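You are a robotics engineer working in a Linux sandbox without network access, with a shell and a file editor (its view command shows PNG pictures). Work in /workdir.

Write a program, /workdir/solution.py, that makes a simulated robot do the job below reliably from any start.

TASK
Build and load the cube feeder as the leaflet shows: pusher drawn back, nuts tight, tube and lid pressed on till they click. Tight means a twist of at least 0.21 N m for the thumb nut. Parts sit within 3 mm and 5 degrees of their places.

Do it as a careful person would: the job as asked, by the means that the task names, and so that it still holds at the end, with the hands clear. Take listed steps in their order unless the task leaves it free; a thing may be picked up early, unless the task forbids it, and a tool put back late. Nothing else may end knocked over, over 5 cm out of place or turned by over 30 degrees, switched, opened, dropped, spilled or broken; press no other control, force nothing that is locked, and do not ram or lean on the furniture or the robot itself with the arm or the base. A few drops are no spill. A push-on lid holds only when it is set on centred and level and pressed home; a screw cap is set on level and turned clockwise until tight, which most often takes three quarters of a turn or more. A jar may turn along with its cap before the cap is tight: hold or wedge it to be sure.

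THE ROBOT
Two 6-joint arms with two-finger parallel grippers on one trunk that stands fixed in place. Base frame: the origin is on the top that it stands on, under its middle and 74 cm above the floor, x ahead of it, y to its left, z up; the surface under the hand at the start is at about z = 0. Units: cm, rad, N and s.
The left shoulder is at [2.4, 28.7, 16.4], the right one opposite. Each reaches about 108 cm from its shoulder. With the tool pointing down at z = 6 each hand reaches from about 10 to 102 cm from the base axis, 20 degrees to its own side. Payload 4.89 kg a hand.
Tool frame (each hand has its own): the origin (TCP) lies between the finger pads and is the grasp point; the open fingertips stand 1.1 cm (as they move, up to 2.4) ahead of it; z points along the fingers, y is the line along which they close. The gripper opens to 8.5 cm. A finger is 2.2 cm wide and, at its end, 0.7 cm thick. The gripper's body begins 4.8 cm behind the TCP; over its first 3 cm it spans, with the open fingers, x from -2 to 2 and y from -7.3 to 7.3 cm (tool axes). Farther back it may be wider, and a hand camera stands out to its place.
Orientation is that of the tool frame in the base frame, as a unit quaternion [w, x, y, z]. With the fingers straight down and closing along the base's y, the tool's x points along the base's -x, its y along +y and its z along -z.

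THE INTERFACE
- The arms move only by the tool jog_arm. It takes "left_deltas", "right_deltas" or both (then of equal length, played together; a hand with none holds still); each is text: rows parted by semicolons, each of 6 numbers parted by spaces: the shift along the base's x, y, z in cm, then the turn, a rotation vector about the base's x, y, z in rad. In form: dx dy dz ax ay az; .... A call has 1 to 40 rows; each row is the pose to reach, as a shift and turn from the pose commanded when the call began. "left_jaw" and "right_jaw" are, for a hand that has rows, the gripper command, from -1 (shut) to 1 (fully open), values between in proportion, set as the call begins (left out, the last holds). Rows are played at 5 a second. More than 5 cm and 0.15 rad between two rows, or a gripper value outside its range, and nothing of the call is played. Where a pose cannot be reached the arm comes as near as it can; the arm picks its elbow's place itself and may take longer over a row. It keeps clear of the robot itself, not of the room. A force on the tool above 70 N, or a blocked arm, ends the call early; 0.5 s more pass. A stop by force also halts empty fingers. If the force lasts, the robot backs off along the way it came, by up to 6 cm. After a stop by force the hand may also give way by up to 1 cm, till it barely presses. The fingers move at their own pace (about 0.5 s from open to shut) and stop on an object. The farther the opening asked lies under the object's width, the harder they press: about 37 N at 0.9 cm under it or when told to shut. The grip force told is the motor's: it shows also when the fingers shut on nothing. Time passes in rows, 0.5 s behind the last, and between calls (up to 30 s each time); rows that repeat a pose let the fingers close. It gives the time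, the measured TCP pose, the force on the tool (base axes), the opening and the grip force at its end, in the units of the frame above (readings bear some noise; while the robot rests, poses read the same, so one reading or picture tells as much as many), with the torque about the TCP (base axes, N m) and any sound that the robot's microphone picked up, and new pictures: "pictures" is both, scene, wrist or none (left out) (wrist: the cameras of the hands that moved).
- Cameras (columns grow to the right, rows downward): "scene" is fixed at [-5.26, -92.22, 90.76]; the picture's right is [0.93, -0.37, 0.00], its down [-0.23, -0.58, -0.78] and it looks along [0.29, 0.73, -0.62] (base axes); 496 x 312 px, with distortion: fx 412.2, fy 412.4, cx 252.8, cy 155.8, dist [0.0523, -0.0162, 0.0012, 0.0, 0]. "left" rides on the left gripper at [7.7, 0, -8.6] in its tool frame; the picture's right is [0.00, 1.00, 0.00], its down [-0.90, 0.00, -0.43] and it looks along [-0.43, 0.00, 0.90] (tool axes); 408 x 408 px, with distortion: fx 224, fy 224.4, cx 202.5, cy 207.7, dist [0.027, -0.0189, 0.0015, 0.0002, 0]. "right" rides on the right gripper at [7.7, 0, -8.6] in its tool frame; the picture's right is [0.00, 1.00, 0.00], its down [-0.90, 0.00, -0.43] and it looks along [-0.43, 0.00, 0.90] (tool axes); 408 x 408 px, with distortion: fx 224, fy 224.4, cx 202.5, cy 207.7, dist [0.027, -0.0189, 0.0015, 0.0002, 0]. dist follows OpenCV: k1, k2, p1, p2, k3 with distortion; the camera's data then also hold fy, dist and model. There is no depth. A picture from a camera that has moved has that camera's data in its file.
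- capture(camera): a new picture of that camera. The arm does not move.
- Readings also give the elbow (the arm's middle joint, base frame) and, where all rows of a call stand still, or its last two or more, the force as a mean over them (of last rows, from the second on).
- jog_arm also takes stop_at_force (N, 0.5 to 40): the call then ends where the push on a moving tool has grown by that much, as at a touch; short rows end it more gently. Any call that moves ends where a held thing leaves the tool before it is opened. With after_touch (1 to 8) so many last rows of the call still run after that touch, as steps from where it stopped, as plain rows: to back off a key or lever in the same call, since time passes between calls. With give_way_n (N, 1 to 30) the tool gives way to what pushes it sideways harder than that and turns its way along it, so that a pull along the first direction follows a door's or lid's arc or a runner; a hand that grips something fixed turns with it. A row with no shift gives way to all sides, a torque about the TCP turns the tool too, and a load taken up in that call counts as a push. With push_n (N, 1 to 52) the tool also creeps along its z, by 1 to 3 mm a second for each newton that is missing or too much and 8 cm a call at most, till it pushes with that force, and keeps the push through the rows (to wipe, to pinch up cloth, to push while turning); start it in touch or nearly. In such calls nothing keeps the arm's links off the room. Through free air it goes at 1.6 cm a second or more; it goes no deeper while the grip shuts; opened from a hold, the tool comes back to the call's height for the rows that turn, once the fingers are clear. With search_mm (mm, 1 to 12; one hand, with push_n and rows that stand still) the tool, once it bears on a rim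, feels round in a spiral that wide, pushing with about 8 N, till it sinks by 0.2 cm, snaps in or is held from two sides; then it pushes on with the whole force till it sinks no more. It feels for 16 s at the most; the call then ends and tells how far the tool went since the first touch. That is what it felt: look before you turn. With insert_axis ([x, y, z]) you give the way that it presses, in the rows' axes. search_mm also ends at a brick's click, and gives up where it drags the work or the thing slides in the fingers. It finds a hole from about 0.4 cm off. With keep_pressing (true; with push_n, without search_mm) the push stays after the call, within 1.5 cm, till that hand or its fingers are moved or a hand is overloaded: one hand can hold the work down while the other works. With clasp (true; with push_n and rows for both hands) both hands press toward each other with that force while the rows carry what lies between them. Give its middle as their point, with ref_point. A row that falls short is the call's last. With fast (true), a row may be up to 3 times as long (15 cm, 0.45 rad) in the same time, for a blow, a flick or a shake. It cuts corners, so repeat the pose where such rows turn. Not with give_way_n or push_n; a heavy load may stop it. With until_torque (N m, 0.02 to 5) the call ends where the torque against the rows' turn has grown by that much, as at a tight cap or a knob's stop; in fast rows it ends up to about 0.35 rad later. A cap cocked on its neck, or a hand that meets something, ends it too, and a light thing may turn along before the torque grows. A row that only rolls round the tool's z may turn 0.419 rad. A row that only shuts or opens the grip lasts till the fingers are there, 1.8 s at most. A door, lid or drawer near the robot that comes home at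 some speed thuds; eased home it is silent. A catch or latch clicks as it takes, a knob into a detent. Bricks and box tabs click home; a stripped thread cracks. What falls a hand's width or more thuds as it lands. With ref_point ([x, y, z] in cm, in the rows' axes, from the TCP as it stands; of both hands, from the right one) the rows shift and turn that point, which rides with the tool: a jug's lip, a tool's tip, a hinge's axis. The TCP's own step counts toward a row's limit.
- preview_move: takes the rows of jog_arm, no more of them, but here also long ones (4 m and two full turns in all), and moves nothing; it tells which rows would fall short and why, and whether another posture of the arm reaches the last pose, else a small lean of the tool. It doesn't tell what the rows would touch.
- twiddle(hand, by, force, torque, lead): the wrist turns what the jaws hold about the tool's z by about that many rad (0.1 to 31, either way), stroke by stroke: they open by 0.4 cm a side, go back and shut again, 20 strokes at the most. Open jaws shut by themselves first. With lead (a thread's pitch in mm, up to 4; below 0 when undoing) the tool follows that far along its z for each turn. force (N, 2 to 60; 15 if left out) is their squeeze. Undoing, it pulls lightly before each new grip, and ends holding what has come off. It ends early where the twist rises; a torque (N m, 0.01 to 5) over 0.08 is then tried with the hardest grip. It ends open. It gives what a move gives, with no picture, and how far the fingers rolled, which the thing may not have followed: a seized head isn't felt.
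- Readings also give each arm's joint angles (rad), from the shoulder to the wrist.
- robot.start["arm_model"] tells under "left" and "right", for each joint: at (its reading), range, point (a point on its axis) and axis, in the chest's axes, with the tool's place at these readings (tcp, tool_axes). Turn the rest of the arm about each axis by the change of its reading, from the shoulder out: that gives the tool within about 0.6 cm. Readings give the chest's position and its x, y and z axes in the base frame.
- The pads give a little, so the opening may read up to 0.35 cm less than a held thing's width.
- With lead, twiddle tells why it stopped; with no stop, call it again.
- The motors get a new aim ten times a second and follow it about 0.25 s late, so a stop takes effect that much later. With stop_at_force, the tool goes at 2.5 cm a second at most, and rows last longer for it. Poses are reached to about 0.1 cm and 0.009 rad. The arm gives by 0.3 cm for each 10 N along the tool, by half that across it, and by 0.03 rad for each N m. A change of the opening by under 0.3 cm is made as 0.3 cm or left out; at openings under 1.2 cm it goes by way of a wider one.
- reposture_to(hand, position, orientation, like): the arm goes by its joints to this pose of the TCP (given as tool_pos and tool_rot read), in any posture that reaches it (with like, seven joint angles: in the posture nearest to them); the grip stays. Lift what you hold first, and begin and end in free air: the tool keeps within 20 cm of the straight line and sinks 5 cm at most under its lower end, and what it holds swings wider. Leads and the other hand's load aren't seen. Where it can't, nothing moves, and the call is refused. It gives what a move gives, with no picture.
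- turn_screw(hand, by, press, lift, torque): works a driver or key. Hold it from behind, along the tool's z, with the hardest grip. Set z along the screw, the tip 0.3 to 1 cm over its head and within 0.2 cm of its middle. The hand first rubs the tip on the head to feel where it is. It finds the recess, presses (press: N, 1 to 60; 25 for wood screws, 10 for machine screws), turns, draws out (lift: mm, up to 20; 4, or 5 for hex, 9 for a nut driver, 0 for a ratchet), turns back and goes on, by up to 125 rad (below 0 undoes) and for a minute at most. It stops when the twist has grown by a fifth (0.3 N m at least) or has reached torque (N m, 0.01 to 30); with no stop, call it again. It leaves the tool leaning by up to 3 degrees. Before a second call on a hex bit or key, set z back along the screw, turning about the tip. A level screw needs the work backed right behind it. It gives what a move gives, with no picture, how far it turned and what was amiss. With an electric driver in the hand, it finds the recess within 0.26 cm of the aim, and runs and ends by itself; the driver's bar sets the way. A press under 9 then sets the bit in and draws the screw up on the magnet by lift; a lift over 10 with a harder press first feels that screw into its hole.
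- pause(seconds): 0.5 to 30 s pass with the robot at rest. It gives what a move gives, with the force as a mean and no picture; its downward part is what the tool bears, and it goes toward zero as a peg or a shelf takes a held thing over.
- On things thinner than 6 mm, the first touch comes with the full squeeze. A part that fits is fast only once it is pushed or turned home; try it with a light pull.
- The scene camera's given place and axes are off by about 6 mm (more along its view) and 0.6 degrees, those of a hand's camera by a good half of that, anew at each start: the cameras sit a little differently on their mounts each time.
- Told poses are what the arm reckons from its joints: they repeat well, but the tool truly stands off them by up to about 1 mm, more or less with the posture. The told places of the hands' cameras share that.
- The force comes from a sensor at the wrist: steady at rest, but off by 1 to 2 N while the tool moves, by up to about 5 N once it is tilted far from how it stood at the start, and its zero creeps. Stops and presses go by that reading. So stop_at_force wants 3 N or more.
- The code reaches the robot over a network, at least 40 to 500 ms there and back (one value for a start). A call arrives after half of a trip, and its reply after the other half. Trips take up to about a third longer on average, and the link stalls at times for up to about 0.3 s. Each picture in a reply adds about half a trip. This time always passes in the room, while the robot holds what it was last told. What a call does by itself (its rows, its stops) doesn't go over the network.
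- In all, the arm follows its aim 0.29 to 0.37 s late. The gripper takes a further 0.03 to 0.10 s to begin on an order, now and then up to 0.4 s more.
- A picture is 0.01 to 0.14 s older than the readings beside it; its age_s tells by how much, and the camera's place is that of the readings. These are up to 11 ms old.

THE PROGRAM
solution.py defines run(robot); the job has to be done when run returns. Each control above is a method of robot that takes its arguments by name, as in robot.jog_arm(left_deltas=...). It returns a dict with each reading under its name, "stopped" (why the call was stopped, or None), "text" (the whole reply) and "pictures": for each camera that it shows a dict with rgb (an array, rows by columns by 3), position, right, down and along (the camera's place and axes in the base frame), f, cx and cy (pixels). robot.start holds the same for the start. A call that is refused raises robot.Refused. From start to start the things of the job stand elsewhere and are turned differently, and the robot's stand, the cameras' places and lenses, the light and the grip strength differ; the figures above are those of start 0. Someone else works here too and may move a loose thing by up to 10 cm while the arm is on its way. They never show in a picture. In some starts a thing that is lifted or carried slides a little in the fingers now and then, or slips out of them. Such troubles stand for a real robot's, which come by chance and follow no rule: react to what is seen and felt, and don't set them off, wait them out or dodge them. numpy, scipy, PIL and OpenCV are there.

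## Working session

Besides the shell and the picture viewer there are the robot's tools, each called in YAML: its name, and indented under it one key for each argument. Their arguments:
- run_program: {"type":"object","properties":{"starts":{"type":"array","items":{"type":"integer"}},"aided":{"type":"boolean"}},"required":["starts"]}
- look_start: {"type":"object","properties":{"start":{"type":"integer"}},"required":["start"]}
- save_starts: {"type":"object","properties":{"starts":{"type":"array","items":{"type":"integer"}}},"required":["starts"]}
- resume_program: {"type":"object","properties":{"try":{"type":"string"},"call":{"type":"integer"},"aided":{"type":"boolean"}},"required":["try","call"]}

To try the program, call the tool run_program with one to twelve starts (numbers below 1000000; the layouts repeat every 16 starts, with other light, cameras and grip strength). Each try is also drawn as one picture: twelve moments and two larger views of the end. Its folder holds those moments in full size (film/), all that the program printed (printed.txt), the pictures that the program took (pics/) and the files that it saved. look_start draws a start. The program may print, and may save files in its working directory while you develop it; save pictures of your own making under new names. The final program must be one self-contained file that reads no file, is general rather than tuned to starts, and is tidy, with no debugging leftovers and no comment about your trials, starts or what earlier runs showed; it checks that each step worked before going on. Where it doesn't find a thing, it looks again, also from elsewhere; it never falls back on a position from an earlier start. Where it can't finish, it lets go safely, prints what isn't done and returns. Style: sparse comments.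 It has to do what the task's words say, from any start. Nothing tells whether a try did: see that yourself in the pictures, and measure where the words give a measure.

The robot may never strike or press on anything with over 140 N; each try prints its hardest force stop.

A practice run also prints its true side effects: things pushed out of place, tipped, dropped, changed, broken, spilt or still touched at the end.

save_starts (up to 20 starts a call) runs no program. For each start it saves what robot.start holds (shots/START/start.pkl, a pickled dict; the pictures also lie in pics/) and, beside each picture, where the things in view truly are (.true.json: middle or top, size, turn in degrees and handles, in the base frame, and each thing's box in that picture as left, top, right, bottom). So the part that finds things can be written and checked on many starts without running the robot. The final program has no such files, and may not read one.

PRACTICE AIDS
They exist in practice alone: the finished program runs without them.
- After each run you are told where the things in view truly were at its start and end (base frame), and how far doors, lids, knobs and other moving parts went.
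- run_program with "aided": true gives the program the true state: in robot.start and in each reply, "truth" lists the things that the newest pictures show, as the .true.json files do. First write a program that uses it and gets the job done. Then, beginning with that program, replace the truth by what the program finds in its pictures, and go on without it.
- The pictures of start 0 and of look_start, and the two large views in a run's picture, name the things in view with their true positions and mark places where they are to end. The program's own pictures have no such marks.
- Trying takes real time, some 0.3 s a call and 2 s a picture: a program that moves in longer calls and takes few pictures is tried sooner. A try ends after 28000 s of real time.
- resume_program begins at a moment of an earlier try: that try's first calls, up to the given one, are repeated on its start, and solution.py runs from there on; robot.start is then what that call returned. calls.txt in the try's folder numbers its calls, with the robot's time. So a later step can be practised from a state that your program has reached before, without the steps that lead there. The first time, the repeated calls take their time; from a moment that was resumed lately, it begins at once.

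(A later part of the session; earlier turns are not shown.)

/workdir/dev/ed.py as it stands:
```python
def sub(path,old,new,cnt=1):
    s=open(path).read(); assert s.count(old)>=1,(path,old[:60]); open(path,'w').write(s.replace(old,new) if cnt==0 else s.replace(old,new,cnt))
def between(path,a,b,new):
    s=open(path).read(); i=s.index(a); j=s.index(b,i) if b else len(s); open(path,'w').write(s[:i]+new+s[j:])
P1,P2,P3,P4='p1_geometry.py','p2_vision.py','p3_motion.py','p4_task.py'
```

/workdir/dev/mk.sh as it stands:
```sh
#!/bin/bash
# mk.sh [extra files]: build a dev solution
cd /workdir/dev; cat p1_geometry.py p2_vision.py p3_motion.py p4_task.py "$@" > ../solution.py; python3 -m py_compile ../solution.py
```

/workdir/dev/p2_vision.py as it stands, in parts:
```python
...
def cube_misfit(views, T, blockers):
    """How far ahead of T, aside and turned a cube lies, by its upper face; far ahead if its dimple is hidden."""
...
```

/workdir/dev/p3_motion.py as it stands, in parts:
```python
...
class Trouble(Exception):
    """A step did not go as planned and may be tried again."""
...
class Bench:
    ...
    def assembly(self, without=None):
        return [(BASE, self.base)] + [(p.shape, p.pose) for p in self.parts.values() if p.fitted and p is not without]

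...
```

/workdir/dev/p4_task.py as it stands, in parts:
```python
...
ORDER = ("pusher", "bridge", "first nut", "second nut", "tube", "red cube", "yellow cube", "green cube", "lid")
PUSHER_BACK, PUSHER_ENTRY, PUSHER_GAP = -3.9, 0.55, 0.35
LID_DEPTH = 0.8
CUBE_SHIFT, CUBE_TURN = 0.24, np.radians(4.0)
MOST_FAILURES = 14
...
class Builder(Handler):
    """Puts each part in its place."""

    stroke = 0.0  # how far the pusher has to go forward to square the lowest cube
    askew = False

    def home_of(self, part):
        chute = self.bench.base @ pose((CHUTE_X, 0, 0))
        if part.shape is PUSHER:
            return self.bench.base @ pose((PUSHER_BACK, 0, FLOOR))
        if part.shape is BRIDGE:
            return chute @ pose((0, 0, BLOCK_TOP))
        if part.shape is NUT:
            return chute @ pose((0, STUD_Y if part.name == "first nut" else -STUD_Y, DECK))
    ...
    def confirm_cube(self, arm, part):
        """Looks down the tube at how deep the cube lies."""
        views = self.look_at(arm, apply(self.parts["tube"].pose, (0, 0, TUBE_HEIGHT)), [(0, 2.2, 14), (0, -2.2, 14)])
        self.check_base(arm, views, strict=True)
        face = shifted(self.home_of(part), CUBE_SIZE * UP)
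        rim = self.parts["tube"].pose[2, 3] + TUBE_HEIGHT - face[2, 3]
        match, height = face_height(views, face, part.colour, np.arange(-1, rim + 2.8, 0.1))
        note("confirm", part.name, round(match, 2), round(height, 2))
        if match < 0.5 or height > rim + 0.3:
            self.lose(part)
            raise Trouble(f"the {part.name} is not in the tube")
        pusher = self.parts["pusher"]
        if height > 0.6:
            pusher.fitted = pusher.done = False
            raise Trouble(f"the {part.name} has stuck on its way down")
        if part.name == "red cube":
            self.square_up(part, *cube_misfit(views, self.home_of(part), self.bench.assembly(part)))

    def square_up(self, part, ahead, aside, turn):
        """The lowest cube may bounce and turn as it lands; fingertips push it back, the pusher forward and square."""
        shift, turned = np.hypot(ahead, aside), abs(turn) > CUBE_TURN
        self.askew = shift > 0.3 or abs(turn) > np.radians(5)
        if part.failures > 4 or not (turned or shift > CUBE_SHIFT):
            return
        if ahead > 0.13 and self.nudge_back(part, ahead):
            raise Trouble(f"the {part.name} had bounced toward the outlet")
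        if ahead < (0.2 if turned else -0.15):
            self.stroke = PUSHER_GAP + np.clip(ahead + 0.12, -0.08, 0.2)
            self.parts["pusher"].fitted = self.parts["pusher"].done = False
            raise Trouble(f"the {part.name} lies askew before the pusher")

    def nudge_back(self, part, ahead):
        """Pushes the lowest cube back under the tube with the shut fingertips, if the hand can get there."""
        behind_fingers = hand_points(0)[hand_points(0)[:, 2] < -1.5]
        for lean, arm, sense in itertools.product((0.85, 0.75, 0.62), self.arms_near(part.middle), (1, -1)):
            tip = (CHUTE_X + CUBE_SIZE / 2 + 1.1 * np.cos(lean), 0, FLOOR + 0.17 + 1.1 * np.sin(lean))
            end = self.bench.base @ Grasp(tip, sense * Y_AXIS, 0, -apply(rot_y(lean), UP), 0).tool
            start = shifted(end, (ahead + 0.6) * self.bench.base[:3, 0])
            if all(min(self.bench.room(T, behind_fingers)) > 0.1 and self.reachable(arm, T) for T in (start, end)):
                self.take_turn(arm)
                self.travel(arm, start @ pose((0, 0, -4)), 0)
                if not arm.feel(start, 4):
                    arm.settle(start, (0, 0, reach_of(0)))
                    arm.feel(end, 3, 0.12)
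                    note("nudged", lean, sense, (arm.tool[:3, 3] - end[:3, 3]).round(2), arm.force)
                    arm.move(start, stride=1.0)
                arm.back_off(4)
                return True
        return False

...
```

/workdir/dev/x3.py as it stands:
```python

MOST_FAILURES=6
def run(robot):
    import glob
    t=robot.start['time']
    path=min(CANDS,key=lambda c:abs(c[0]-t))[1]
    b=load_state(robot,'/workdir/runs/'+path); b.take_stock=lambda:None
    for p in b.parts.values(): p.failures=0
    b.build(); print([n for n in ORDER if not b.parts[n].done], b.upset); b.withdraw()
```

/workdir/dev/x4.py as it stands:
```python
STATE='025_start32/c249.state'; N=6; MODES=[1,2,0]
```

run_program:
  starts: [200,201,202,203,204,205,206,207]

```text
start 200: the program ran to its end; ended at 814 s after 429 calls; force stops 0; side effects: none; picture: runs/037_start200/film.png
truly, at the start (base frame, cm): feeder base middle [33.5, 0.4, 3.8], turned -19.0 degrees; pusher middle [32.9, 32.8, 1.4], turned 161.0 degrees; bridge plate middle [45.8, 26.3, 2.1], turned 68.0 degrees; test cube middle [36.5, -26.7, 2.5], turned -135.0 degrees; test cube middle [34.0, -14.5, 2.5], turned -98.0 degrees; test cube middle [49.6, -26.7, 2.5], turned 72.0 degrees; thumb nut middle [23.1, 21.7, 1.3], turned -74.0 degrees; thumb nut middle [45.2, 16.5, 2.0], turned 75.0 degrees; cube tube middle [49.2, -8.2, 4.5], turned -175.0 degrees; tube lid middle [23.2, -21.8, 2.3], turned -59.0 degrees; blue plug middle [54.2, 37.7, 0.7], turned -15.0 degrees; blue plug middle [50.8, 37.7, 0.7], turned -176.0 degrees; green plug middle [47.2, 37.7, 0.7], turned -5.0 degrees; feeder leaflet middle [63.3, 1.2, 13.3], turned -91.0 degrees; green plug middle [43.8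, 37.7, 0.7], turned -64.0 degrees; blue lead middle [52.5, 49.5, 0.2]
truly, at the end (base frame, cm): feeder base middle [33.5, 0.4, 3.8], turned -19.0 degrees; pusher middle [29.8, 1.6, 4.7], turned -18.0 degrees; bridge plate middle [34.6, -0.1, 5.8], turned 161.0 degrees; test cube middle [34.5, 0.2, 3.5], turned 162.0 degrees; test cube middle [34.6, -0.1, 6.0], turned -110.0 degrees; test cube middle [34.7, -0.1, 8.4], turned 70.0 degrees; thumb nut middle [33.3, -3.8, 6.4], turned -95.0 degrees; thumb nut middle [35.9, 3.8, 6.4], turned 26.0 degrees; cube tube middle [34.6, -0.1, 9.0], turned 161.0 degrees; tube lid middle [34.6, -0.1, 12.8], turned -110.0 degrees; green t-shirt middle [34.0, -54.3, 2.5], its own corners (two of the hem, then the upper outer ends) [[37.8, -55.8, 0.2], [33.7, -50.9, 3.9], [31.8, -43.6, 1.8], [39.2, -64.8, 0.1]], the middle of its top edge [22.1, -49.0, 0.5], 23% lying open; white plug middle [40.2, 37.7, 0.7], turned -4.0 degrees; white plug middle [36.8, 37.7, 0.7], turned -167.0 degrees; green plug middle [43.8, 37.7, 0.7], turned -64.0 degrees; white lead middle [38.5, 49.5, 0.2]; green lead middle [45.5, 49.4, 0.2]
Setback: the left arm was stopped: stopped in row 19 (left hand): the held thing left the tool; the commanded pose is now the measured one.
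Setback: the red cube lies askew before the pusher.
The feeder is built and loaded.

start 201: the program ran to its end; ended at 845 s after 403 calls; force stops 0; side effects: none; picture: runs/037_start201/film.png
truly, at the start (base frame, cm): feeder base middle [37.0, -5.0, 3.8], turned -90.0 degrees; pusher middle [37.7, 25.8, 3.2], turned 83.0 degrees; bridge plate middle [35.5, 11.0, 2.1], turned 148.0 degrees; test cube middle [48.4, -27.2, 2.5], turned 175.0 degrees; test cube middle [36.4, -22.4, 2.5], turned 88.0 degrees; test cube middle [28.8, -27.8, 2.5], turned -169.0 degrees; thumb nut middle [27.8, -4.1, 2.0], turned -48.0 degrees; thumb nut middle [45.1, 14.4, 2.0], turned -131.0 degrees; cube tube middle [47.9, -18.7, 4.5], turned -8.0 degrees; tube lid middle [22.6, -12.5, 2.1], turned -180.0 degrees; feeder leaflet middle [62.5, -5.6, 13.3], turned -92.0 degrees; feeder kit board middle [37.0, -5.0, 0.6], turned -90.0 degrees; blue plug middle [54.2, 32.7, 0.7], turned -15.0 degrees; blue plug middle [50.8, 32.7, 0.7], turned -176.0 degrees; green plug middle [47.2, 32.7, 0.7], turned -5.0 degrees; green t-shirt middle [34.0, -59.3, 2.5], its own corners (two of the hem, then the upper outer ends) [[37.8, -60.8, 0.2], [33.7, -55.9, 3.9], [31.8, -48.6, 1.8], [39.2, -69.8, 0.1]], the middle of its top edge [22.1, -54.0, 0.5], 23% lying open
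truly, at the end (base frame, cm): feeder base middle [36.9, -4.9, 3.8], turned -90.0 degrees; pusher middle [37.0, -1.0, 4.7], turned -90.0 degrees; bridge plate middle [36.9, -6.0, 5.8], turned -90.0 degrees; test cube middle [37.0, -6.2, 3.5], turned 179.0 degrees; test cube middle [36.9, -6.0, 6.0], turned 91.0 degrees; test cube middle [37.0, -6.0, 8.4], turned -180.0 degrees; thumb nut middle [40.9, -6.1, 6.4], turned -102.0 degrees; thumb nut middle [32.9, -6.1, 6.4], turned 160.0 degrees; cube tube middle [36.9, -6.0, 9.0], turned -1.0 degrees; tube lid middle [36.9, -6.0, 12.8], turned 179.0 degrees; green t-shirt middle [34.0, -59.3, 2.5], its own corners (two of the hem, then the upper outer ends) [[37.8, -60.8, 0.2], [33.7, -55.9, 3.9], [31.8, -48.6, 1.8], [39.2, -69.8, 0.1]], the middle of its top edge [22.1, -54.0, 0.5], 23% lying open
Setback: the second nut has moved.
Setback: the red cube lies askew before the pusher.
The feeder is built and loaded.

start 202: the program ran to its end; ended at 1140 s after 609 calls; force stops 0; side effects: none; picture: runs/037_start202/film.png
truly, at the start (base frame, cm): feeder base middle [37.0, -5.0, 3.8], turned -90.0 degrees; pusher middle [41.1, 8.3, 3.7], turned -8.0 degrees; bridge plate middle [27.9, 17.1, 2.1], turned -109.0 degrees; test cube middle [23.6, -35.1, 1.3], turned -125.0 degrees; test cube middle [38.0, -22.4, 2.5], turned -81.0 degrees; test cube middle [27.3, -17.9, 2.5], turned -5.0 degrees; thumb nut middle [26.0, 7.9, 2.0], turned -17.0 degrees; thumb nut middle [41.6, 24.0, 1.2], turned 27.0 degrees; cube tube middle [49.6, -10.1, 4.5], turned 173.0 degrees; tube lid middle [28.8, -28.4, 2.5], turned -93.0 degrees; blue plug middle [50.8, 32.7, 0.7], turned -176.0 degrees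; blue plug middle [54.2, 32.7, 0.7], turned -15.0 degrees; green plug middle [47.2, 32.7, 0.7], turned -5.0 degrees; green plug middle [43.8, 32.7, 0.7], turned -64.0 degrees; white plug middle [40.2, 32.7, 0.7], turned -5.0 degrees; feeder leaflet middle [63.0, -5.0, 13.3], turned -90.0 degrees
truly, at the end (base frame, cm): feeder base middle [37.0, -4.9, 3.8], turned -90.0 degrees; pusher middle [37.1, -1.0, 4.7], turned -90.0 degrees; bridge plate middle [37.0, -6.0, 5.8], turned -90.0 degrees; test cube middle [36.8, -6.3, 4.0], turned 90.0 degrees; test cube middle [38.0, -22.4, 2.5], turned -81.0 degrees; test cube middle [27.3, -17.9, 2.5], turned -5.0 degrees; thumb nut middle [41.0, -6.1, 6.4], turned -89.0 degrees; thumb nut middle [33.0, -6.0, 6.4], turned -16.0 degrees; cube tube middle [37.0, -6.0, 9.0], turned 179.0 degrees; tube lid middle [28.8, -28.4, 2.5], turned -93.0 degrees; white lead middle [38.5, 44.4, 0.2]; green lead middle [45.5, 44.4, 0.2]; red lead middle [31.5, 44.5, 0.2]; white plug middle [40.2, 32.7, 0.7], turned -5.0 degrees; white plug middle [36.8, 32.7, 0.7], turned -64.0 degrees; green plug middle [43.8, 32.7, 0.7], turned -64.0 degrees
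Setback: the red cube has stuck on its way down.
Setback: the red cube has stuck on its way down.
Setback: the red cube has stuck on its way down.
Setback: the red cube has stuck on its way down.
Setback: the red cube has stuck on its way down.
Setback: the red cube has stuck on its way down.
Setback: the red cube has stuck on its way down.
Setback: the red cube has stuck on its way down.
Setback: the red cube has stuck on its way down.
Setback: the red cube has stuck on its way down.
Setback: the red cube has stuck on its way down.
Setback: the red cube has stuck on its way down.
Setback: the red cube has stuck on its way down.
Setback: the red cube has stuck on its way down.
Setback: the red cube has stuck on its way down.
Not done: pusher, red cube, yellow cube, green cube, lid. Stopped because the red cube has stuck on its way down.

start 203: the program ran to its end; ended at 705 s after 367 calls; force stops 0; side effects: none; picture: runs/037_start203/film.png
truly, at the start (base frame, cm): feeder base middle [24.2, -2.1, 3.7], turned -170.0 degrees; pusher middle [35.0, 10.0, 3.7], turned 139.0 degrees; bridge plate middle [33.3, 22.9, 2.1], turned 159.0 degrees; test cube middle [40.4, -36.2, 1.3], turned -26.0 degrees; test cube middle [37.7, -16.5, 2.5], turned -175.0 degrees; test cube middle [24.1, -29.8, 2.5], turned 170.0 degrees; thumb nut middle [41.6, 24.0, 1.0], turned 71.0 degrees; thumb nut middle [39.1, 1.8, 2.0], turned -179.0 degrees; cube tube middle [44.7, -4.9, 4.5], turned 82.0 degrees; tube lid middle [38.2, -27.8, 2.5], turned -95.0 degrees; feeder leaflet middle [58.2, -5.1, 13.3], turned -90.0 degrees; blue plug middle [49.2, 32.7, 0.7], turned -15.0 degrees; blue lead middle [47.5, 44.5, 0.2]; blue plug middle [45.8, 32.7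, 0.7], turned -176.0 degrees; green plug middle [42.2, 32.7, 0.7], turned -5.0 degrees; green lead middle [40.5, 44.4, 0.2]
truly, at the end (base frame, cm): feeder base middle [24.2, -2.1, 3.7], turned -170.0 degrees; pusher middle [28.0, -1.5, 4.7], turned -170.0 degrees; bridge plate middle [22.9, -2.3, 5.7], turned -170.0 degrees; test cube middle [23.1, -2.2, 3.3], turned -80.0 degrees; test cube middle [22.8, -2.2, 5.8], turned -170.0 degrees; thumb nut middle [22.3, 1.6, 6.3], turned 26.0 degrees; thumb nut middle [23.7, -6.3, 6.3], turned 139.0 degrees; cube tube middle [22.9, -2.3, 8.9], turned 100.0 degrees; tube lid middle [22.8, -2.3, 12.7], turned -79.0 degrees; green lead middle [40.5, 44.4, 0.2]; white lead middle [33.5, 44.4, 0.2]; blue lead middle [47.5, 44.5, 0.2]; green plug middle [38.8, 32.7, 0.7], turned -64.0 degrees; green plug middle [42.2, 32.7, 0.7], turned -5.0 degrees; white plug middle [35.2, 32.7, 0.7], turned -5.0 degrees; blue plug middle [45.8, 32.7, 0.7], turned -176.0 degrees
Setback: the red cube lies askew before the pusher.
The feeder is built and loaded.

start 204: the program ran to its end; ended at 651 s after 332 calls; force stops 0; side effects: none; picture: runs/037_start204/film.png
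truly, at the start (base frame, cm): feeder base middle [40.2, -2.0, 3.8], turned 146.0 degrees; pusher middle [45.3, 22.2, 3.7], turned 123.0 degrees; bridge plate middle [27.1, 27.7, 2.1], turned -118.0 degrees; test cube middle [41.7, -20.0, 2.5], turned 111.0 degrees; test cube middle [24.7, -3.9, 2.5], turned -77.0 degrees; thumb nut middle [26.9, 7.8, 2.0], turned 13.0 degrees; thumb nut middle [44.9, 13.7, 2.0], turned -167.0 degrees; cube tube middle [47.3, -15.5, 4.5], turned 160.0 degrees; tube lid middle [35.6, -26.0, 2.5], turned 18.0 degrees; feeder leaflet middle [62.4, 0.7, 13.3], turned -89.0 degrees; blue plug middle [50.8, 37.7, 0.7], turned -176.0 degrees; green plug middle [47.2, 37.7, 0.7], turned -5.0 degrees; blue plug middle [54.2, 37.7, 0.7], turned -15.0 degrees; green plug middle [43.8, 37.7, 0.7], turned -64.0 degrees; white plug middle [40.2, 37.7, 0.7], turned -5.0 degrees; white plug middle [36.8, 37.7, 0.7], turned -64.0 degrees
truly, at the end (base frame, cm): feeder base middle [40.1, -1.9, 3.8], turned 146.0 degrees; pusher middle [43.4, -4.1, 4.7], turned 146.0 degrees; bridge plate middle [39.2, -1.2, 5.8], turned -34.0 degrees; test cube middle [39.3, -1.2, 3.5], turned 129.0 degrees; test cube middle [39.2, -1.2, 6.0], turned 54.0 degrees; test cube middle [39.3, -1.1, 8.4], turned -124.0 degrees; thumb nut middle [36.9, -4.6, 6.4], turned -21.0 degrees; thumb nut middle [41.4, 2.1, 6.4], turned 158.0 degrees; cube tube middle [39.2, -1.2, 9.0], turned 145.0 degrees; tube lid middle [39.2, -1.2, 12.8], turned -35.0 degrees; green t-shirt middle [34.0, -54.3, 2.5], its own corners (two of the hem, then the upper outer ends) [[37.8, -55.8, 0.2], [33.7, -50.9, 3.9], [31.8, -43.6, 1.8], [39.2, -64.8, 0.1]], the middle of its top edge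 [22.1, -49.0, 0.5], 23% lying open; white plug middle [40.2, 37.7, 0.7], turned -5.0 degrees; white plug middle [36.8, 37.7, 0.7], turned -64.0 degrees; green plug middle [43.8, 37.7, 0.7], turned -64.0 degrees; white lead middle [38.5, 49.4, 0.2]; red plug middle [33.2, 37.7, 0.7], turned -4.0 degrees
Setback: the red cube lies askew before the pusher.
The feeder is built and loaded.

start 205: the program ran to its end; ended at 641 s after 355 calls; force stops 0; side effects: none; picture: runs/037_start205/film.png
truly, at the start (base frame, cm): feeder base middle [36.0, -15.8, 3.8], turned -90.0 degrees; pusher middle [43.3, -1.6, 3.7], turned 68.0 degrees; bridge plate middle [27.2, 14.4, 1.7], turned 113.0 degrees; test cube middle [36.7, -43.3, 2.5], turned 38.0 degrees; test cube middle [35.6, -31.0, 2.5], turned -122.0 degrees; test cube middle [27.5, -42.0, 2.5], turned 7.0 degrees; thumb nut middle [45.1, -14.8, 2.0], turned 137.0 degrees; thumb nut middle [36.6, 2.8, 2.0], turned 157.0 degrees; cube tube middle [48.4, -25.7, 4.5], turned -151.0 degrees; tube lid middle [46.3, -38.5, 2.5], turned 34.0 degrees; feeder leaflet middle [62.5, -13.4, 13.3], turned -90.0 degrees; blue plug middle [54.2, 22.7, 0.7], turned -15.0 degrees; blue plug middle [50.8, 22.7, 0.7], turned -176.0 degrees; green plug middle [47.2, 22.7, 0.7], turned -5.0 degrees; green plug middle [43.7, 22.7, 0.7], turned -64.0 degrees; white plug middle [40.2, 22.7, 0.7], turned -5.0 degrees
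truly, at the end (base frame, cm): feeder base middle [36.0, -15.8, 3.8], turned -90.0 degrees; pusher middle [36.0, -11.9, 4.7], turned -90.0 degrees; bridge plate middle [36.0, -17.0, 5.8], turned 90.0 degrees; test cube middle [35.9, -17.0, 3.5], turned -1.0 degrees; test cube middle [35.9, -16.9, 6.0], turned -89.0 degrees; test cube middle [35.9, -16.9, 8.4], turned -2.0 degrees; thumb nut middle [40.0, -17.0, 6.4], turned 134.0 degrees; thumb nut middle [32.0, -17.0, 6.4], turned 103.0 degrees; cube tube middle [36.0, -17.0, 9.0], turned 179.0 degrees; tube lid middle [36.0, -17.0, 12.8], turned -1.0 degrees; white lead middle [38.5, 34.5, 0.2]; red lead middle [31.5, 34.5, 0.2]; yellow lead middle [24.5, 34.4, 0.2]; white plug middle [40.2, 22.7, 0.7], turned -5.0 degrees; white plug middle [36.7, 22.7, 0.7], turned -64.0 degrees; green plug middle [43.7, 22.7, 0.7], turned -64.0 degrees
The feeder is built and loaded.

start 206: the program ran to its end; ended at 893 s after 439 calls; force stops 0; side effects: none; picture: runs/037_start206/film.png
truly, at the start (base frame, cm): feeder base middle [38.3, -0.9, 3.8], turned 141.0 degrees; pusher middle [40.3, 14.4, 3.7], turned -158.0 degrees; bridge plate middle [26.8, 21.6, 2.1], turned 82.0 degrees; test cube middle [43.2, -28.6, 2.5], turned 25.0 degrees; test cube middle [33.9, -16.1, 2.5], turned -84.0 degrees; test cube middle [27.8, -34.2, 1.3], turned 38.0 degrees; thumb nut middle [24.4, -1.0, 2.0], turned -168.0 degrees; thumb nut middle [23.8, 6.5, 2.0], turned -77.0 degrees; cube tube middle [41.7, -14.6, 4.5], turned -106.0 degrees; tube lid middle [25.5, -25.2, 2.5], turned -119.0 degrees; feeder leaflet middle [60.4, -6.1, 13.3], turned -88.0 degrees; blue plug middle [54.2, 32.7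, 0.7], turned -15.0 degrees; blue plug middle [50.8, 32.7, 0.7], turned -176.0 degrees; green plug middle [47.2, 32.7, 0.7], turned -5.0 degrees; green plug middle [43.8, 32.7, 0.7], turned -64.0 degrees; white plug middle [40.2, 32.7, 0.7], turned -5.0 degrees
truly, at the end (base frame, cm): feeder base middle [38.2, -0.7, 3.8], turned 141.0 degrees; pusher middle [41.2, -3.1, 4.7], turned 141.0 degrees; bridge plate middle [37.3, 0.0, 5.8], turned 141.0 degrees; test cube middle [37.3, -0.2, 6.0], turned -130.0 degrees; thumb nut middle [39.7, 3.1, 6.4], turned 154.0 degrees; thumb nut middle [34.7, -3.1, 6.4], turned -112.0 degrees; cube tube middle [37.3, 0.0, 9.0], turned -130.0 degrees; green lead middle [45.5, 44.4, 0.2]; green t-shirt middle [34.0, -59.3, 2.5], its own corners (two of the hem, then the upper outer ends) [[37.8, -60.8, 0.2], [33.7, -55.9, 3.9], [31.8, -48.6, 1.8], [39.2, -69.8, 0.1]], the middle of its top edge [22.1, -54.0, 0.5], 23% lying open; blue lead middle [52.5, 44.5, 0.2]
Setback: the pusher has moved.
Setback: the red cube lies askew before the pusher.
Setback: the red cube lies askew before the pusher.
Setback: the red cube lies askew before the pusher.
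Setback: the red cube lies askew before the pusher.
The feeder is built and loaded.

start 207: the program ran to its end; ended at 600 s after 326 calls; force stops 0; side effects: none; picture: runs/037_start207/film.png
truly, at the start (base frame, cm): feeder base middle [37.0, -4.3, 3.8], turned -90.0 degrees; pusher middle [46.5, 14.6, 3.7], turned -26.0 degrees; bridge plate middle [28.7, 16.8, 2.1], turned -169.0 degrees; test cube middle [26.6, -29.1, 2.5], turned -24.0 degrees; test cube middle [45.6, -22.9, 2.5], turned 54.0 degrees; test cube middle [42.2, -30.5, 2.5], turned 40.0 degrees; thumb nut middle [25.2, 0.6, 2.0], turned 56.0 degrees; thumb nut middle [46.4, 7.0, 2.0], turned 44.0 degrees; cube tube middle [47.0, -2.5, 4.5], turned 71.0 degrees; tube lid middle [34.7, -33.5, 2.1], turned 0.0 degrees; feeder leaflet middle [63.0, -9.6, 13.3], turned -92.0 degrees; blue plug middle [54.2, 32.7, 0.7], turned -15.0 degrees; blue plug middle [50.8, 32.7, 0.7], turned -176.0 degrees; green plug middle [47.2, 32.7, 0.7], turned -5.0 degrees; green plug middle [43.7, 32.7, 0.7], turned -64.0 degrees; white plug middle [40.2, 32.7, 0.7], turned -5.0 degrees
truly, at the end (base frame, cm): feeder base middle [37.0, -4.3, 3.8], turned -90.0 degrees; pusher middle [37.0, -0.4, 4.7], turned -90.0 degrees; bridge plate middle [36.9, -5.4, 5.8], turned -90.0 degrees; test cube middle [37.0, -5.6, 3.5], turned -2.0 degrees; test cube middle [36.8, -5.4, 6.0], turned 89.0 degrees; test cube middle [37.0, -5.5, 8.4], turned -1.0 degrees; thumb nut middle [33.0, -5.4, 6.4], turned -16.0 degrees; thumb nut middle [41.0, -5.5, 6.4], turned -81.0 degrees; cube tube middle [36.9, -5.4, 9.0], turned 89.0 degrees; tube lid middle [36.9, -5.4, 12.8], turned -1.0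 degrees; green t-shirt middle [34.0, -59.3, 2.5], its own corners (two of the hem, then the upper outer ends) [[37.8, -60.8, 0.2], [33.8, -55.9, 3.9], [31.8, -48.6, 1.8], [39.2, -69.8, 0.1]], the middle of its top edge [22.1, -54.0, 0.5], 23% lying open
The feeder is built and loaded.
```

```bash
cd /workdir/runs; for d in 037_*; do echo == $d; grep -h "misfit\|\] stroke [0-9]\|nudged\|confirm red" $d/log.txt | cut -c1-130 | head -14; done; echo; grep -n -A32 "examined red" 037_start202/log.txt | cut -c1-170 | tail -48; ls 037_start202 | grep state | tr '\n' ' '
```

```text
== 037_start200
[c302 v75 605s] confirm red cube 0.95 0.1
[c302 v75 605s] misfit 1.78 [-0.19  0.18] 0.2
[c318 v79 638s] stroke 0.28 0.05 [-3.65 -0.05  1.06] [-0.2  1.1 -0.2]
[c329 v83 653s] confirm red cube 0.97 0.1
[c329 v83 653s] misfit 2.53 [-0.15  0.17] -0.2
== 037_start201
[c265 v65 596s] confirm red cube 0.97 0.2
[c265 v65 596s] misfit 2.19 [-0.22  0.1 ] -1.6
[c281 v69 634s] stroke 0.27 -0.01 [-3.57  0.02  1.01] [-0.6  0.4  0.2]
[c292 v73 651s] confirm red cube 0.97 0.1
[c292 v73 651s] misfit 1.75 [0.05 0.15] -0.4
== 037_start202
[c268 v65 558s] confirm red cube 0.93 1.0
[c293 v73 606s] confirm red cube 0.92 1.0
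[c317 v81 647s] confirm red cube 0.93 0.9
[c341 v89 687s] confirm red cube 0.94 1.0
[c365 v97 727s] confirm red cube 0.92 1.1
[c389 v105 767s] confirm red cube 0.91 1.1
[c413 v113 808s] confirm red cube 0.93 0.9
[c437 v121 848s] confirm red cube 0.9 1.1
[c461 v129 888s] confirm red cube 0.91 1.1
[c485 v137 928s] confirm red cube 0.95 1.0
[c509 v145 969s] confirm red cube 0.94 1.0
[c534 v153 1010s] confirm red cube 0.91 1.0
[c559 v161 1052s] confirm red cube 0.91 0.7
[c583 v169 1092s] confirm red cube 0.95 1.0
== 037_start203
[c244 v61 499s] confirm red cube 0.98 0.1
[c244 v61 499s] misfit 2.16 [-0.14  0.06] -2.2
[c260 v65 534s] stroke 0.33 0.2 [-3.6   0.05  0.98] [ 0.6  0.5 -0.1]
[c271 v69 550s] confirm red cube 0.93 -0.0
[c271 v69 550s] misfit 2.19 [-0.05  0.1 ] 0.2
== 037_start204
[c226 v57 476s] confirm red cube 0.99 -0.0
[c226 v57 476s] misfit 2.2 [-0.24 -0.16] -0.6
[c242 v61 504s] stroke 0.27 0.03 [-3.67 -0.02  1.03] [ 0.6  0.4 -0.7]
[c253 v65 521s] confirm red cube 0.98 0.2
[c253 v65 521s] misfit 2.35 [-0.12 -0.16] -0.1
== 037_start205
[c252 v61 485s] confirm red cube 0.94 0.1
[c252 v61 485s] misfit 1.98 [-0.05 -0.07] -0.3
== 037_start206
[c236 v61 525s] confirm red cube 0.97 -0.0
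[c236 v61 525s] misfit 1.81 [-0.21  0.05] -3.0
[c252 v65 554s] stroke 0.27 0.09 [-3.7   0.05  1.03] [-0.4 -0.3  0.1]
[c263 v69 571s] confirm red cube 0.98 -0.0
[c263 v69 571s] misfit 1.84 [-0.17  0.05] -5.0
[c278 v73 600s] stroke 0.3 0.11 [-3.56 -0.05  1.03] [-1.  -1.1  0.1]
[c289 v77 618s] confirm red cube 0.98 0.1
[c289 v77 618s] misfit 1.88 [-0.09  0.05] -4.0
[c304 v81 646s] stroke 0.38 0.12 [-3.54 -0.03  1.04] [-1.  -2.4 -0.6]
[c316 v85 665s] confirm red cube 0.98 0.1
[c316 v85 665s] misfit 1.94 [-0.03  0.05] -2.7
[c331 v89 693s] stroke 0.44 0.04 [-3.4   0.02  0.95] [ 0.2 -0.4 -0.6]
[c342 v93 711s] confirm red cube 0.98 -0.0
[c342 v93 711s] misfit 1.93 [0.11 0.05] -0.6
== 037_start207
[c232 v59 456s] confirm red cube 0.97 0.1
[c232 v59 456s] misfit 1.81 [ 0.1  -0.08] -2.0

99:[c234 v57 500s] examined red cube right 0.89 [ 23.65 -35.17   1.31] [144.7   1.1]
100-[c236 v58 506s] above red cube 0.8 [-0.02 -0.02  0.  ] lean 30 depth 0.6 w 2.5
101-[c239 v58 511s] gripped red cube 2.48 41.7 [-1.4  1.5  1.9]
102-[c242 v59 516s] in hand red cube (0.84, [-0.0, -0.04, -0.13], 0) (0.89, [0.09, -0.01, -0.27], -2)
103-[c243 v59 520s] set down red cube [-0.   -0.01  0.05]
104:[c249 v61 529s] examined red cube right 0.87 [ 44.14 -28.03   2.5 ] [60.2  0.8]
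105-[c251 v62 533s] above red cube 0.87 [0.03 0.02 0.  ] lean 0 depth 0.5 w 2.5
106-[c255 v62 540s] gripped red cube 2.52 41.4 [-0.8  0.8  1.2]
107-[c258 v63 545s] in hand red cube (0.89, [0.0, -0.04, 0.02], 0) (0.93, [0.08, -0.04, -0.1], -1)
108-[c258 v63 545s] base 0.8 [ 0.001 -0.02   0.   ] -0.04
109-[c258 v63 545s] tracked tube 0.85 [0.01 0.02 0.  ] 0.3
110-[c268 v65 558s] base 0.81 [ 0.009 -0.021 -0.   ] -0.01
111-[c268 v65 558s] confirm red cube 0.93 1.0
112-[c268 v65 558s] TROUBLE Trouble('the red cube has stuck on its way down')
113-[c272 v66 570s] base 0.68 [0.083 0.063 0.   ] -0.07
114-[c276 v68 580s] examined pusher left 0.72 [37.09 -0.96  4.66] [-90.3   0.4]
115-[c278 v69 585s] above pusher 0.57 [-0.01  0.01 -0.  ] lean 0 depth 1.0 w 2.8
116-[c281 v69 591s] gripped pusher 2.85 42.0 [-0.9 -0.1  1.1]
117-[c282 v69 592s] lowered [ 0.    0.   -0.05] [-0.5  0.   1. ]
118-[c289 v71 602s] base 0.69 [-0.035  0.024 -0.   ] 0.16
119-[c289 v71 602s] confirm pusher 0.79 0.8 [ 0.02  0.05 -0.  ] [0.  0.3]
120-[c289 v71 602s] tracked pusher 0.79 [ 0.05 -0.02 -0.  ] 0.4
121-[c293 v73 606s] base 0.82 [-0.02  -0.001  0.   ] 0.03
122-[c293 v73 606s] confirm red cube 0.92 1.0
123-[c293 v73 606s] TROUBLE Trouble('the red cube has stuck on its way down')
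124-[c296 v74 610s] base 0.7 [ 0.04  -0.017  0.   ] -0.19
125-[c300 v76 620s] examined pusher left 0.71 [37.09 -0.97  4.68] [-90.1   0.9]
126-[c302 v77 626s] above pusher 0.6 [ 0.01  0.05 -0.  ] lean 0 depth 1.0 w 2.8
127-[c305 v77 631s] gripped pusher 2.8 42.2 [-2.4 -0.1  1.1]
128-[c306 v77 632s] lowered [-0.01 -0.01 -0.04] [-1.2  0.   1.1]
129-[c313 v79 642s] base 0.72 [-0.024  0.002 -0.   ] 0.17
130-[c313 v79 642s] confirm pusher 0.77 0.82 [ 0.04  0.03 -0.  ] [0.  0.3]
131-[c313 v79 642s] tracked pusher 0.77 [ 0.03 -0.04 -0.  ] 0.4
132-[c317 v81 647s] base 0.79 [-0.017 -0.01  -0.   ] 0.03
133-[c317 v81 647s] confirm red cube 0.93 0.9
134-[c317 v81 647s] TROUBLE Trouble('the red cube has stuck on its way down')
135-[c320 v82 651s] base 0.69 [0.041 0.025 0.   ] -0.26
136-[c324 v84 660s] examined pusher left 0.69 [37.11 -0.96  4.67] [-90.2   0.6]
c111.state c127.state c131.state c144.state c160.state c165.state c177.state c191.state c195.state c210.state c214.state c220.state c224.state c228.state c240.state c256.state c259.state c264.state c268.state c269.state c281.state c285.state c289.state c293.state c294.state c305.state c309.state c31.state c313.state c317.state c318.state c329.state c333.state c337.state c341.state c342.state c353.state c357.state c361.state c365.state c366.state c377.state c381.state c385.state c389.state c390.state c401.state c405.state c409.state c413.state c414.state c425.state c429.state c43.state c433.state c437.state c438.state c449.state c453.state c457.state c461.state c462.state c473.state c477.state c48.state c481.state c485.state c486.state c497.state c501.state c505.state c509.state c510.state c522.state c526.state c530.state c534.state c535.state c54.state c546.state c551.state c555.state c559.state c560.state c571.state c575.state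 c579.state c58.state c583.state c584.state c595.state c599.state c603.state c607.state c70.state c75.state c78.state c82.state c94.state c97.state 
```

```bash
cd /workdir/dev; cat sv.py; cat lib.py | head -40
```

```text
# sv.py run scale cols [crop=x0,y0,x1,y1] [raw] n n n : show views with last fits
from lib import *
run=rundir(sys.argv[1]); S=float(sys.argv[2]); cols=int(sys.argv[3]); F=fits(run); crop=None; raw=False; ims=[]
for a in sys.argv[4:]:
    if a.startswith('crop='): crop=list(map(int,a[5:].split(','))); continue
    if a=='raw': raw=True; continue
    if a=='fit': raw=False; continue
    n=int(a); v=loadv(run,n); best={}
    for name,T,vs,s in F:
        if n in vs and (name not in best or s>best[name][0] or len(vs)==1): best[name]=(s,T)
    S=int(S) if S==int(S) else S
    im=overlay(v,[] if raw else [(globals()[k],T) for k,(s,T) in best.items()],S,crop)
    cv2.putText(im,a,(4,16),0,.6,(255,255,255),2); ims.append(im)
save(ims,cols)
import sys,pickle,glob,os
exec(open('/workdir/dev/p1_geometry.py').read()); exec(open('/workdir/dev/p2_vision.py').read()); exec(open('/workdir/dev/p3_motion.py').read())
_E={}
def loadv(run,n,fresh=False):
    side,pic,tool,width,mount,zoom,tint=pickle.load(open(f'{run}/v{n:03d}.pkl','rb'))
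    e=Eye(); e.mount,e.zoom,e.tint=mount,zoom,tint
    if fresh: e=_E.setdefault((run,side),Eye())
    v=View(pic,tool,width,e); v.rgb=np.asarray(pic['rgb']); v.side=side; return v
def fits(run):
    out=[]
    try:
        with open(f'{run}/fits.pkl','rb') as f:
            while True: out.append(pickle.load(f))
    except (EOFError,FileNotFoundError): pass
    return out
def overlay(v,items,S=3,crop=None,held=True):
    im=cv2.resize(v.rgb,None,fx=S,fy=S,interpolation=cv2.INTER_CUBIC).copy()
    cols=[(255,0,255),(0,255,0),(255,255,0),(0,255,255),(255,0,0)]
    for k,(sh,T) in enumerate(items):
        X,uv,n=visible_edges(v,sh,T,[],held)
        for p in uv: cv2.circle(im,tuple(np.round((p+.5)*S-.5).astype(int)),1,cols[k%5],-1)
    if crop: im=im[crop[1]*S:crop[3]*S,crop[0]*S:crop[2]*S]
    return im
def save(ims,cols=2,path='/workdir/m.png'):
    h=max(i.shape[0] for i in ims); w=max(i.shape[1] for i in ims); rows=(len(ims)+cols-1)//cols
    o=np.zeros((rows*h,cols*w,3),np.uint8)
    for k,i in enumerate(ims): o[k//cols*h:k//cols*h+i.shape[0],k%cols*w:k%cols*w+i.shape[1]]=i
    cv2.imwrite(path,o[...,::-1])
def rundir(a):
    return a if os.path.isdir(a) else sorted(glob.glob(f'/workdir/runs/{a}*'))[0]
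note=print
```

```bash
cd /workdir/dev; python3 sv.py 037_start202 4 2 raw crop=140,140,270,270 64 65 crop=130,130,280,280 66 67; sed -n 196,228p p1_geometry.py; sed -n 426,437p p2_vision.py; ls ../runs/037_start202/film
```

```text
CHUTE_X, STUD_Y, STUD_TOP = 1.2, 4.0, 5.25
FLOOR, BLOCK_TOP, DECK, SOCKET_TOP = 1.0, 3.7, 4.5, 5.5
TUBE_HEIGHT, CUBE_SIZE = 6.6, 2.5


def base_shape():
    solids = [box(-8.4, 8.4, -5.6, 5.6, 0.2, FLOOR), box(-8.06, -7.42, -2.1, 2.1, FLOOR, 2.2),
              box(6.86, 7.5, -2.1, 2.1, FLOOR, 1.6)]
    for s in (1, -1):
        solids += [box(-1.2, 3.6, 1.5 * s, 5.3 * s, FLOOR, BLOCK_TOP),
                   box(-7.42, -1.2, 1.5 * s, 2.1 * s, FLOOR, 2.2),
                   box(3.6, 6.86, 1.5 * s, 2.1 * s, FLOOR, 1.6),
                   Solid(polygon(CHUTE_X, STUD_Y * s, 0.33, 10), BLOCK_TOP, STUD_TOP)]
    return Shape(solids, step=0.25)


def cube_shape():
    h = CUBE_SIZE / 2
    a = h - 0.045  # the rounded edges show a little inside the faces
    holes = [np.roll(circle(0, 0, 0.35, s * h), k, 1) + (0, 0, h) for s in (1, -1) for k in range(3)]
    return Shape([box(-a, a, -a, a, h - a, h + a)], holes, step=0.12)


BASE = base_shape()
CUBE = cube_shape()
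PUSHER = Shape([box(-3.5, 3.5, -1.4, 1.4, 0, 2.4), box(-3.5, -1.95, -1.4, 1.4, 2.4, 5.0)])
BRIDGE = Shape(frame(2.4, 5.3, 1.44, 0, 0.8) + frame(2.1, 2.1, 1.71, 0.8, 1.8),
               [circle(0, s * STUD_Y, 0.45, z) for s in (1, -1) for z in (0, 0.8)])
NUT = Shape([Solid(polygon(0, 0, 1.5, 12, 0.5), 0.5, 1.5), Solid(polygon(0, 0, 0.84, 16), 0, 0.5)],
            [circle(0, 0, 0.42, z) for z in (0, 1.5)], step=0.1)
TUBE = Shape(funnel(2.0, 1.38, 1.65, 5.6, TUBE_HEIGHT), clear=[box(-1.66, 1.66, -1.66, 1.66, 0, 5.6)], step=0.12)
LID = Shape([box(-2.33, 2.33, -2.33, 2.33, 0, 1.15), Solid(polygon(0, 0, 0.97, 24), 1.15, 2.42)],
            [box(-2.03, 2.03, -2.03, 2.03, 0, 1).corners[:4]], step=0.12)
def face_height(views, T, colour, heights):
    """How far above T two views agree best on a small level patch of this colour, and how well."""
    patch = np.array(list(itertools.product(*[np.arange(-0.7, 0.71, 0.07)] * 2, [0])))
    matches = []
    for z in heights:
        uvs = [view.project(apply(T, patch + z * UP))[None].astype(np.float32) for view in views]
        a, b = (cv2.remap(view.image, uv, None, cv2.INTER_LINEAR)[0].mean(1) for view, uv in zip(views, uvs))
        share = min(view.lookup(view.masks[colour], uv[0]).mean() for view, uv in zip(views, uvs))
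        matches.append((np.corrcoef(a, b)[0, 1] * min(share / 0.12, 1), z))
    return max(matches)


00_0s.png
01_44s.png
02_99s.png
03_129s.png
04_181s.png
05_268s.png
06_377s.png
07_523s.png
08_721s.png
09_845s.png
10_989s.png
11_1140s.png
```

View /workdir/m.png

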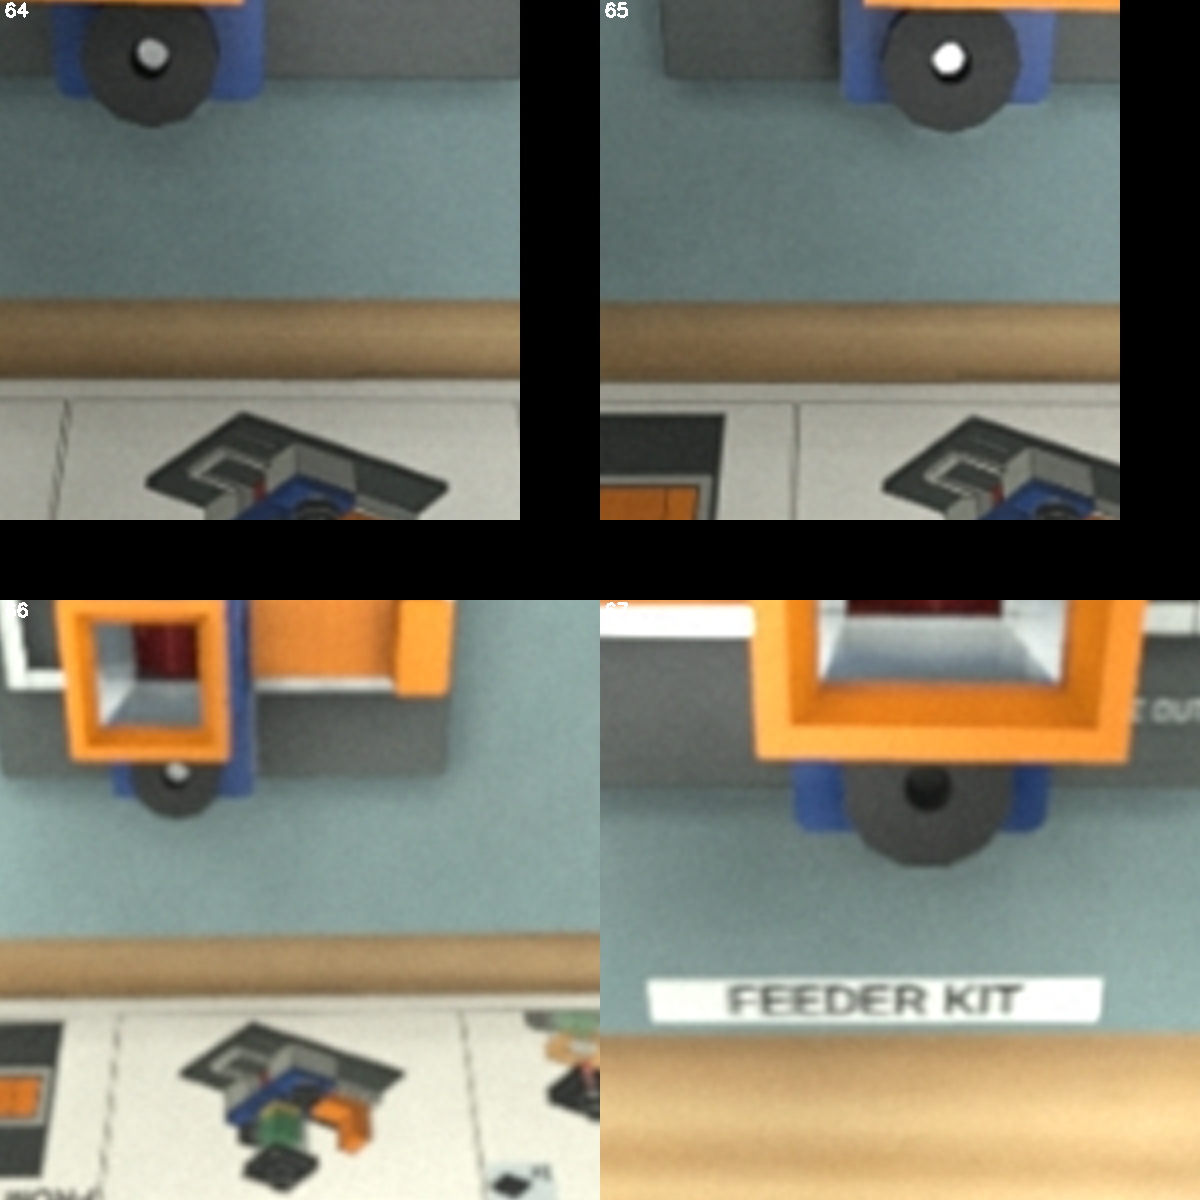

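```bash
cd /workdir/dev; python3 sv.py 037_start202 4 3 raw crop=150,45,260,145 64 65 crop=130,70,240,170 66 crop=150,45,260,145 67 crop=150,45,260,145 72 73
```

```text
(no output)
```

View /workdir/m.png

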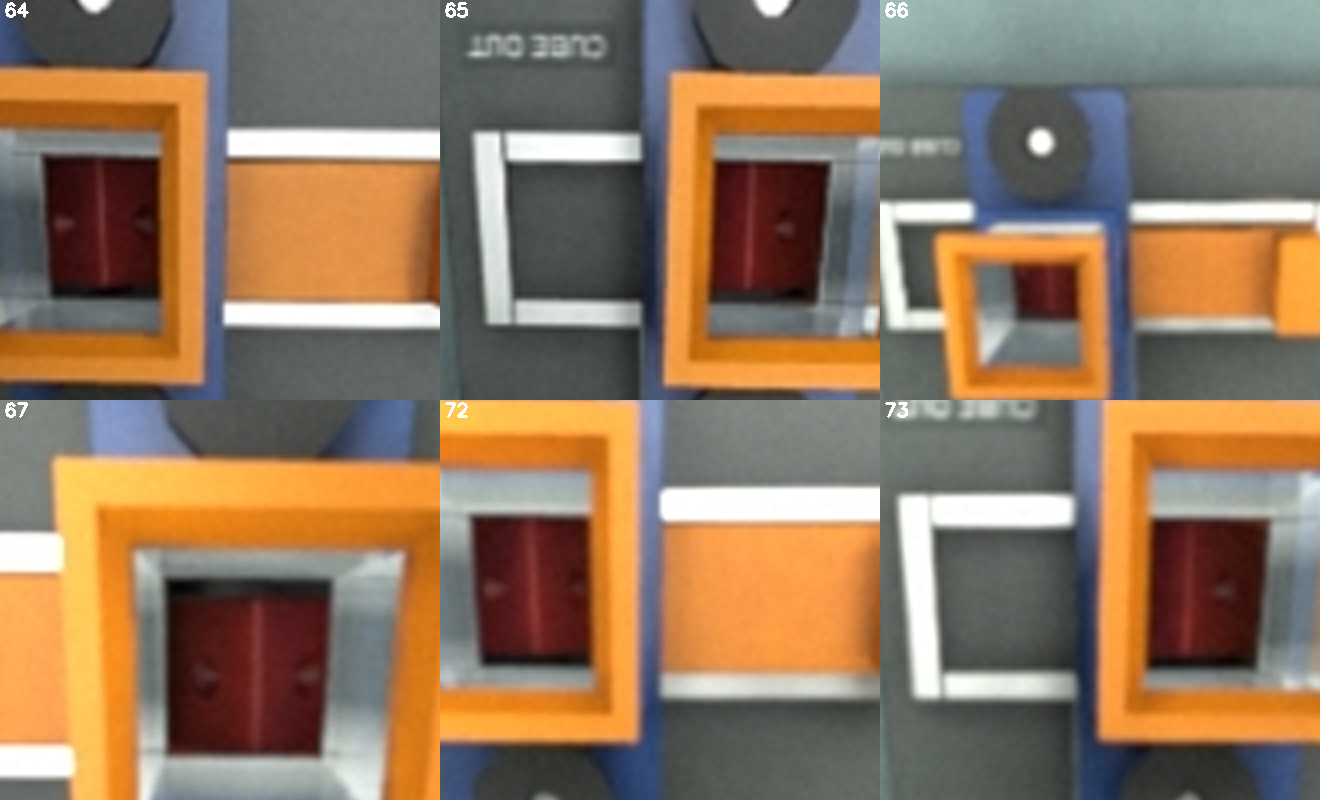

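```bash
cd /workdir/dev && python3 - <<'EOF'
from ed import *
sub(P4,"PUSHER_BACK, PUSHER_ENTRY, PUSHER_GAP = -3.9, 0.55, 0.35","PUSHER_BACK, PUSHER_ENTRY, PUSHER_GAP = -3.9, 0.55, 0.36")
sub(P4,"CUBE_SHIFT, CUBE_TURN = 0.24, np.radians(4.0)","CUBE_SHIFT, CUBE_TURN = 0.26, np.radians(4.2)")
between(P4,'''        pusher = self.parts["pusher"]
        if height > 0.6:''','''    def nudge_back''','''        if height > 0.6:
            on_edge = part.name == "red cube" and height < 1.6
            self.work_pusher(min(1.2 + 0.15 * part.failures, 2.5) if on_edge else 0)
            raise Trouble(f"the {part.name} has stuck on its way down")
        if part.name == "red cube":
            self.square_up(part, *cube_misfit(views, self.home_of(part), self.bench.assembly(part)))

    def work_pusher(self, stroke):
        """Has the pusher moved forward by so much and drawn back again."""
        self.stroke = stroke
        self.parts["pusher"].fitted = self.parts["pusher"].done = False

    def square_up(self, part, ahead, aside, turn):
        """The lowest cube may bounce and turn as it lands; fingertips push it back, the pusher forward and square."""
        shift, turned = np.hypot(ahead, aside), abs(turn) > CUBE_TURN
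        self.askew = shift > 0.3 or abs(turn) > np.radians(5)
        if part.failures > 8 or not (turned or shift > CUBE_SHIFT):
            return
        wedged = ahead > 0.4 and self.nudges % 3 == 1
        self.nudges += ahead > 0.13
        if wedged:
            self.work_pusher(0.75)
        elif ahead > 0.13 and self.nudges < 5 and self.nudge_back(part, ahead):
            raise Trouble(f"the {part.name} had bounced toward the outlet")
        elif turned and ahead < 0.2:
            self.work_pusher(PUSHER_GAP + np.clip(ahead + 0.25, 0.05, 0.2))
        elif ahead < -0.14:
            self.work_pusher(PUSHER_GAP - 0.06)
        else:
            return
        raise Trouble(f"the {part.name} lies askew before the pusher")

''')
sub(P4,'''    askew = False
''','''    nudges, askew = 0, False
''')
EOF
grep -n "^26[3-5]\| 26[3-5] " ../runs/037_start202/calls.txt | cut -c1-150
echo "CANDS=[(550,'037_start202/c264.state')]" > x4.py
cat > x5.py <<'EOF'
_fit0=Builder.fit
def _fit(self,part):
    if part.name=='yellow cube': part.failures=99; raise Trouble('test ends')
    _fit0(self,part)
Builder.fit=_fit
MOST_FAILURES=12
EOF
./mk.sh dbg.py x4.py x3.py x5.py
```

```text
263:263 553.4 s jog_arm
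264:264 554.9 s jog_arm
265:265 556.9 s jog_arm
```

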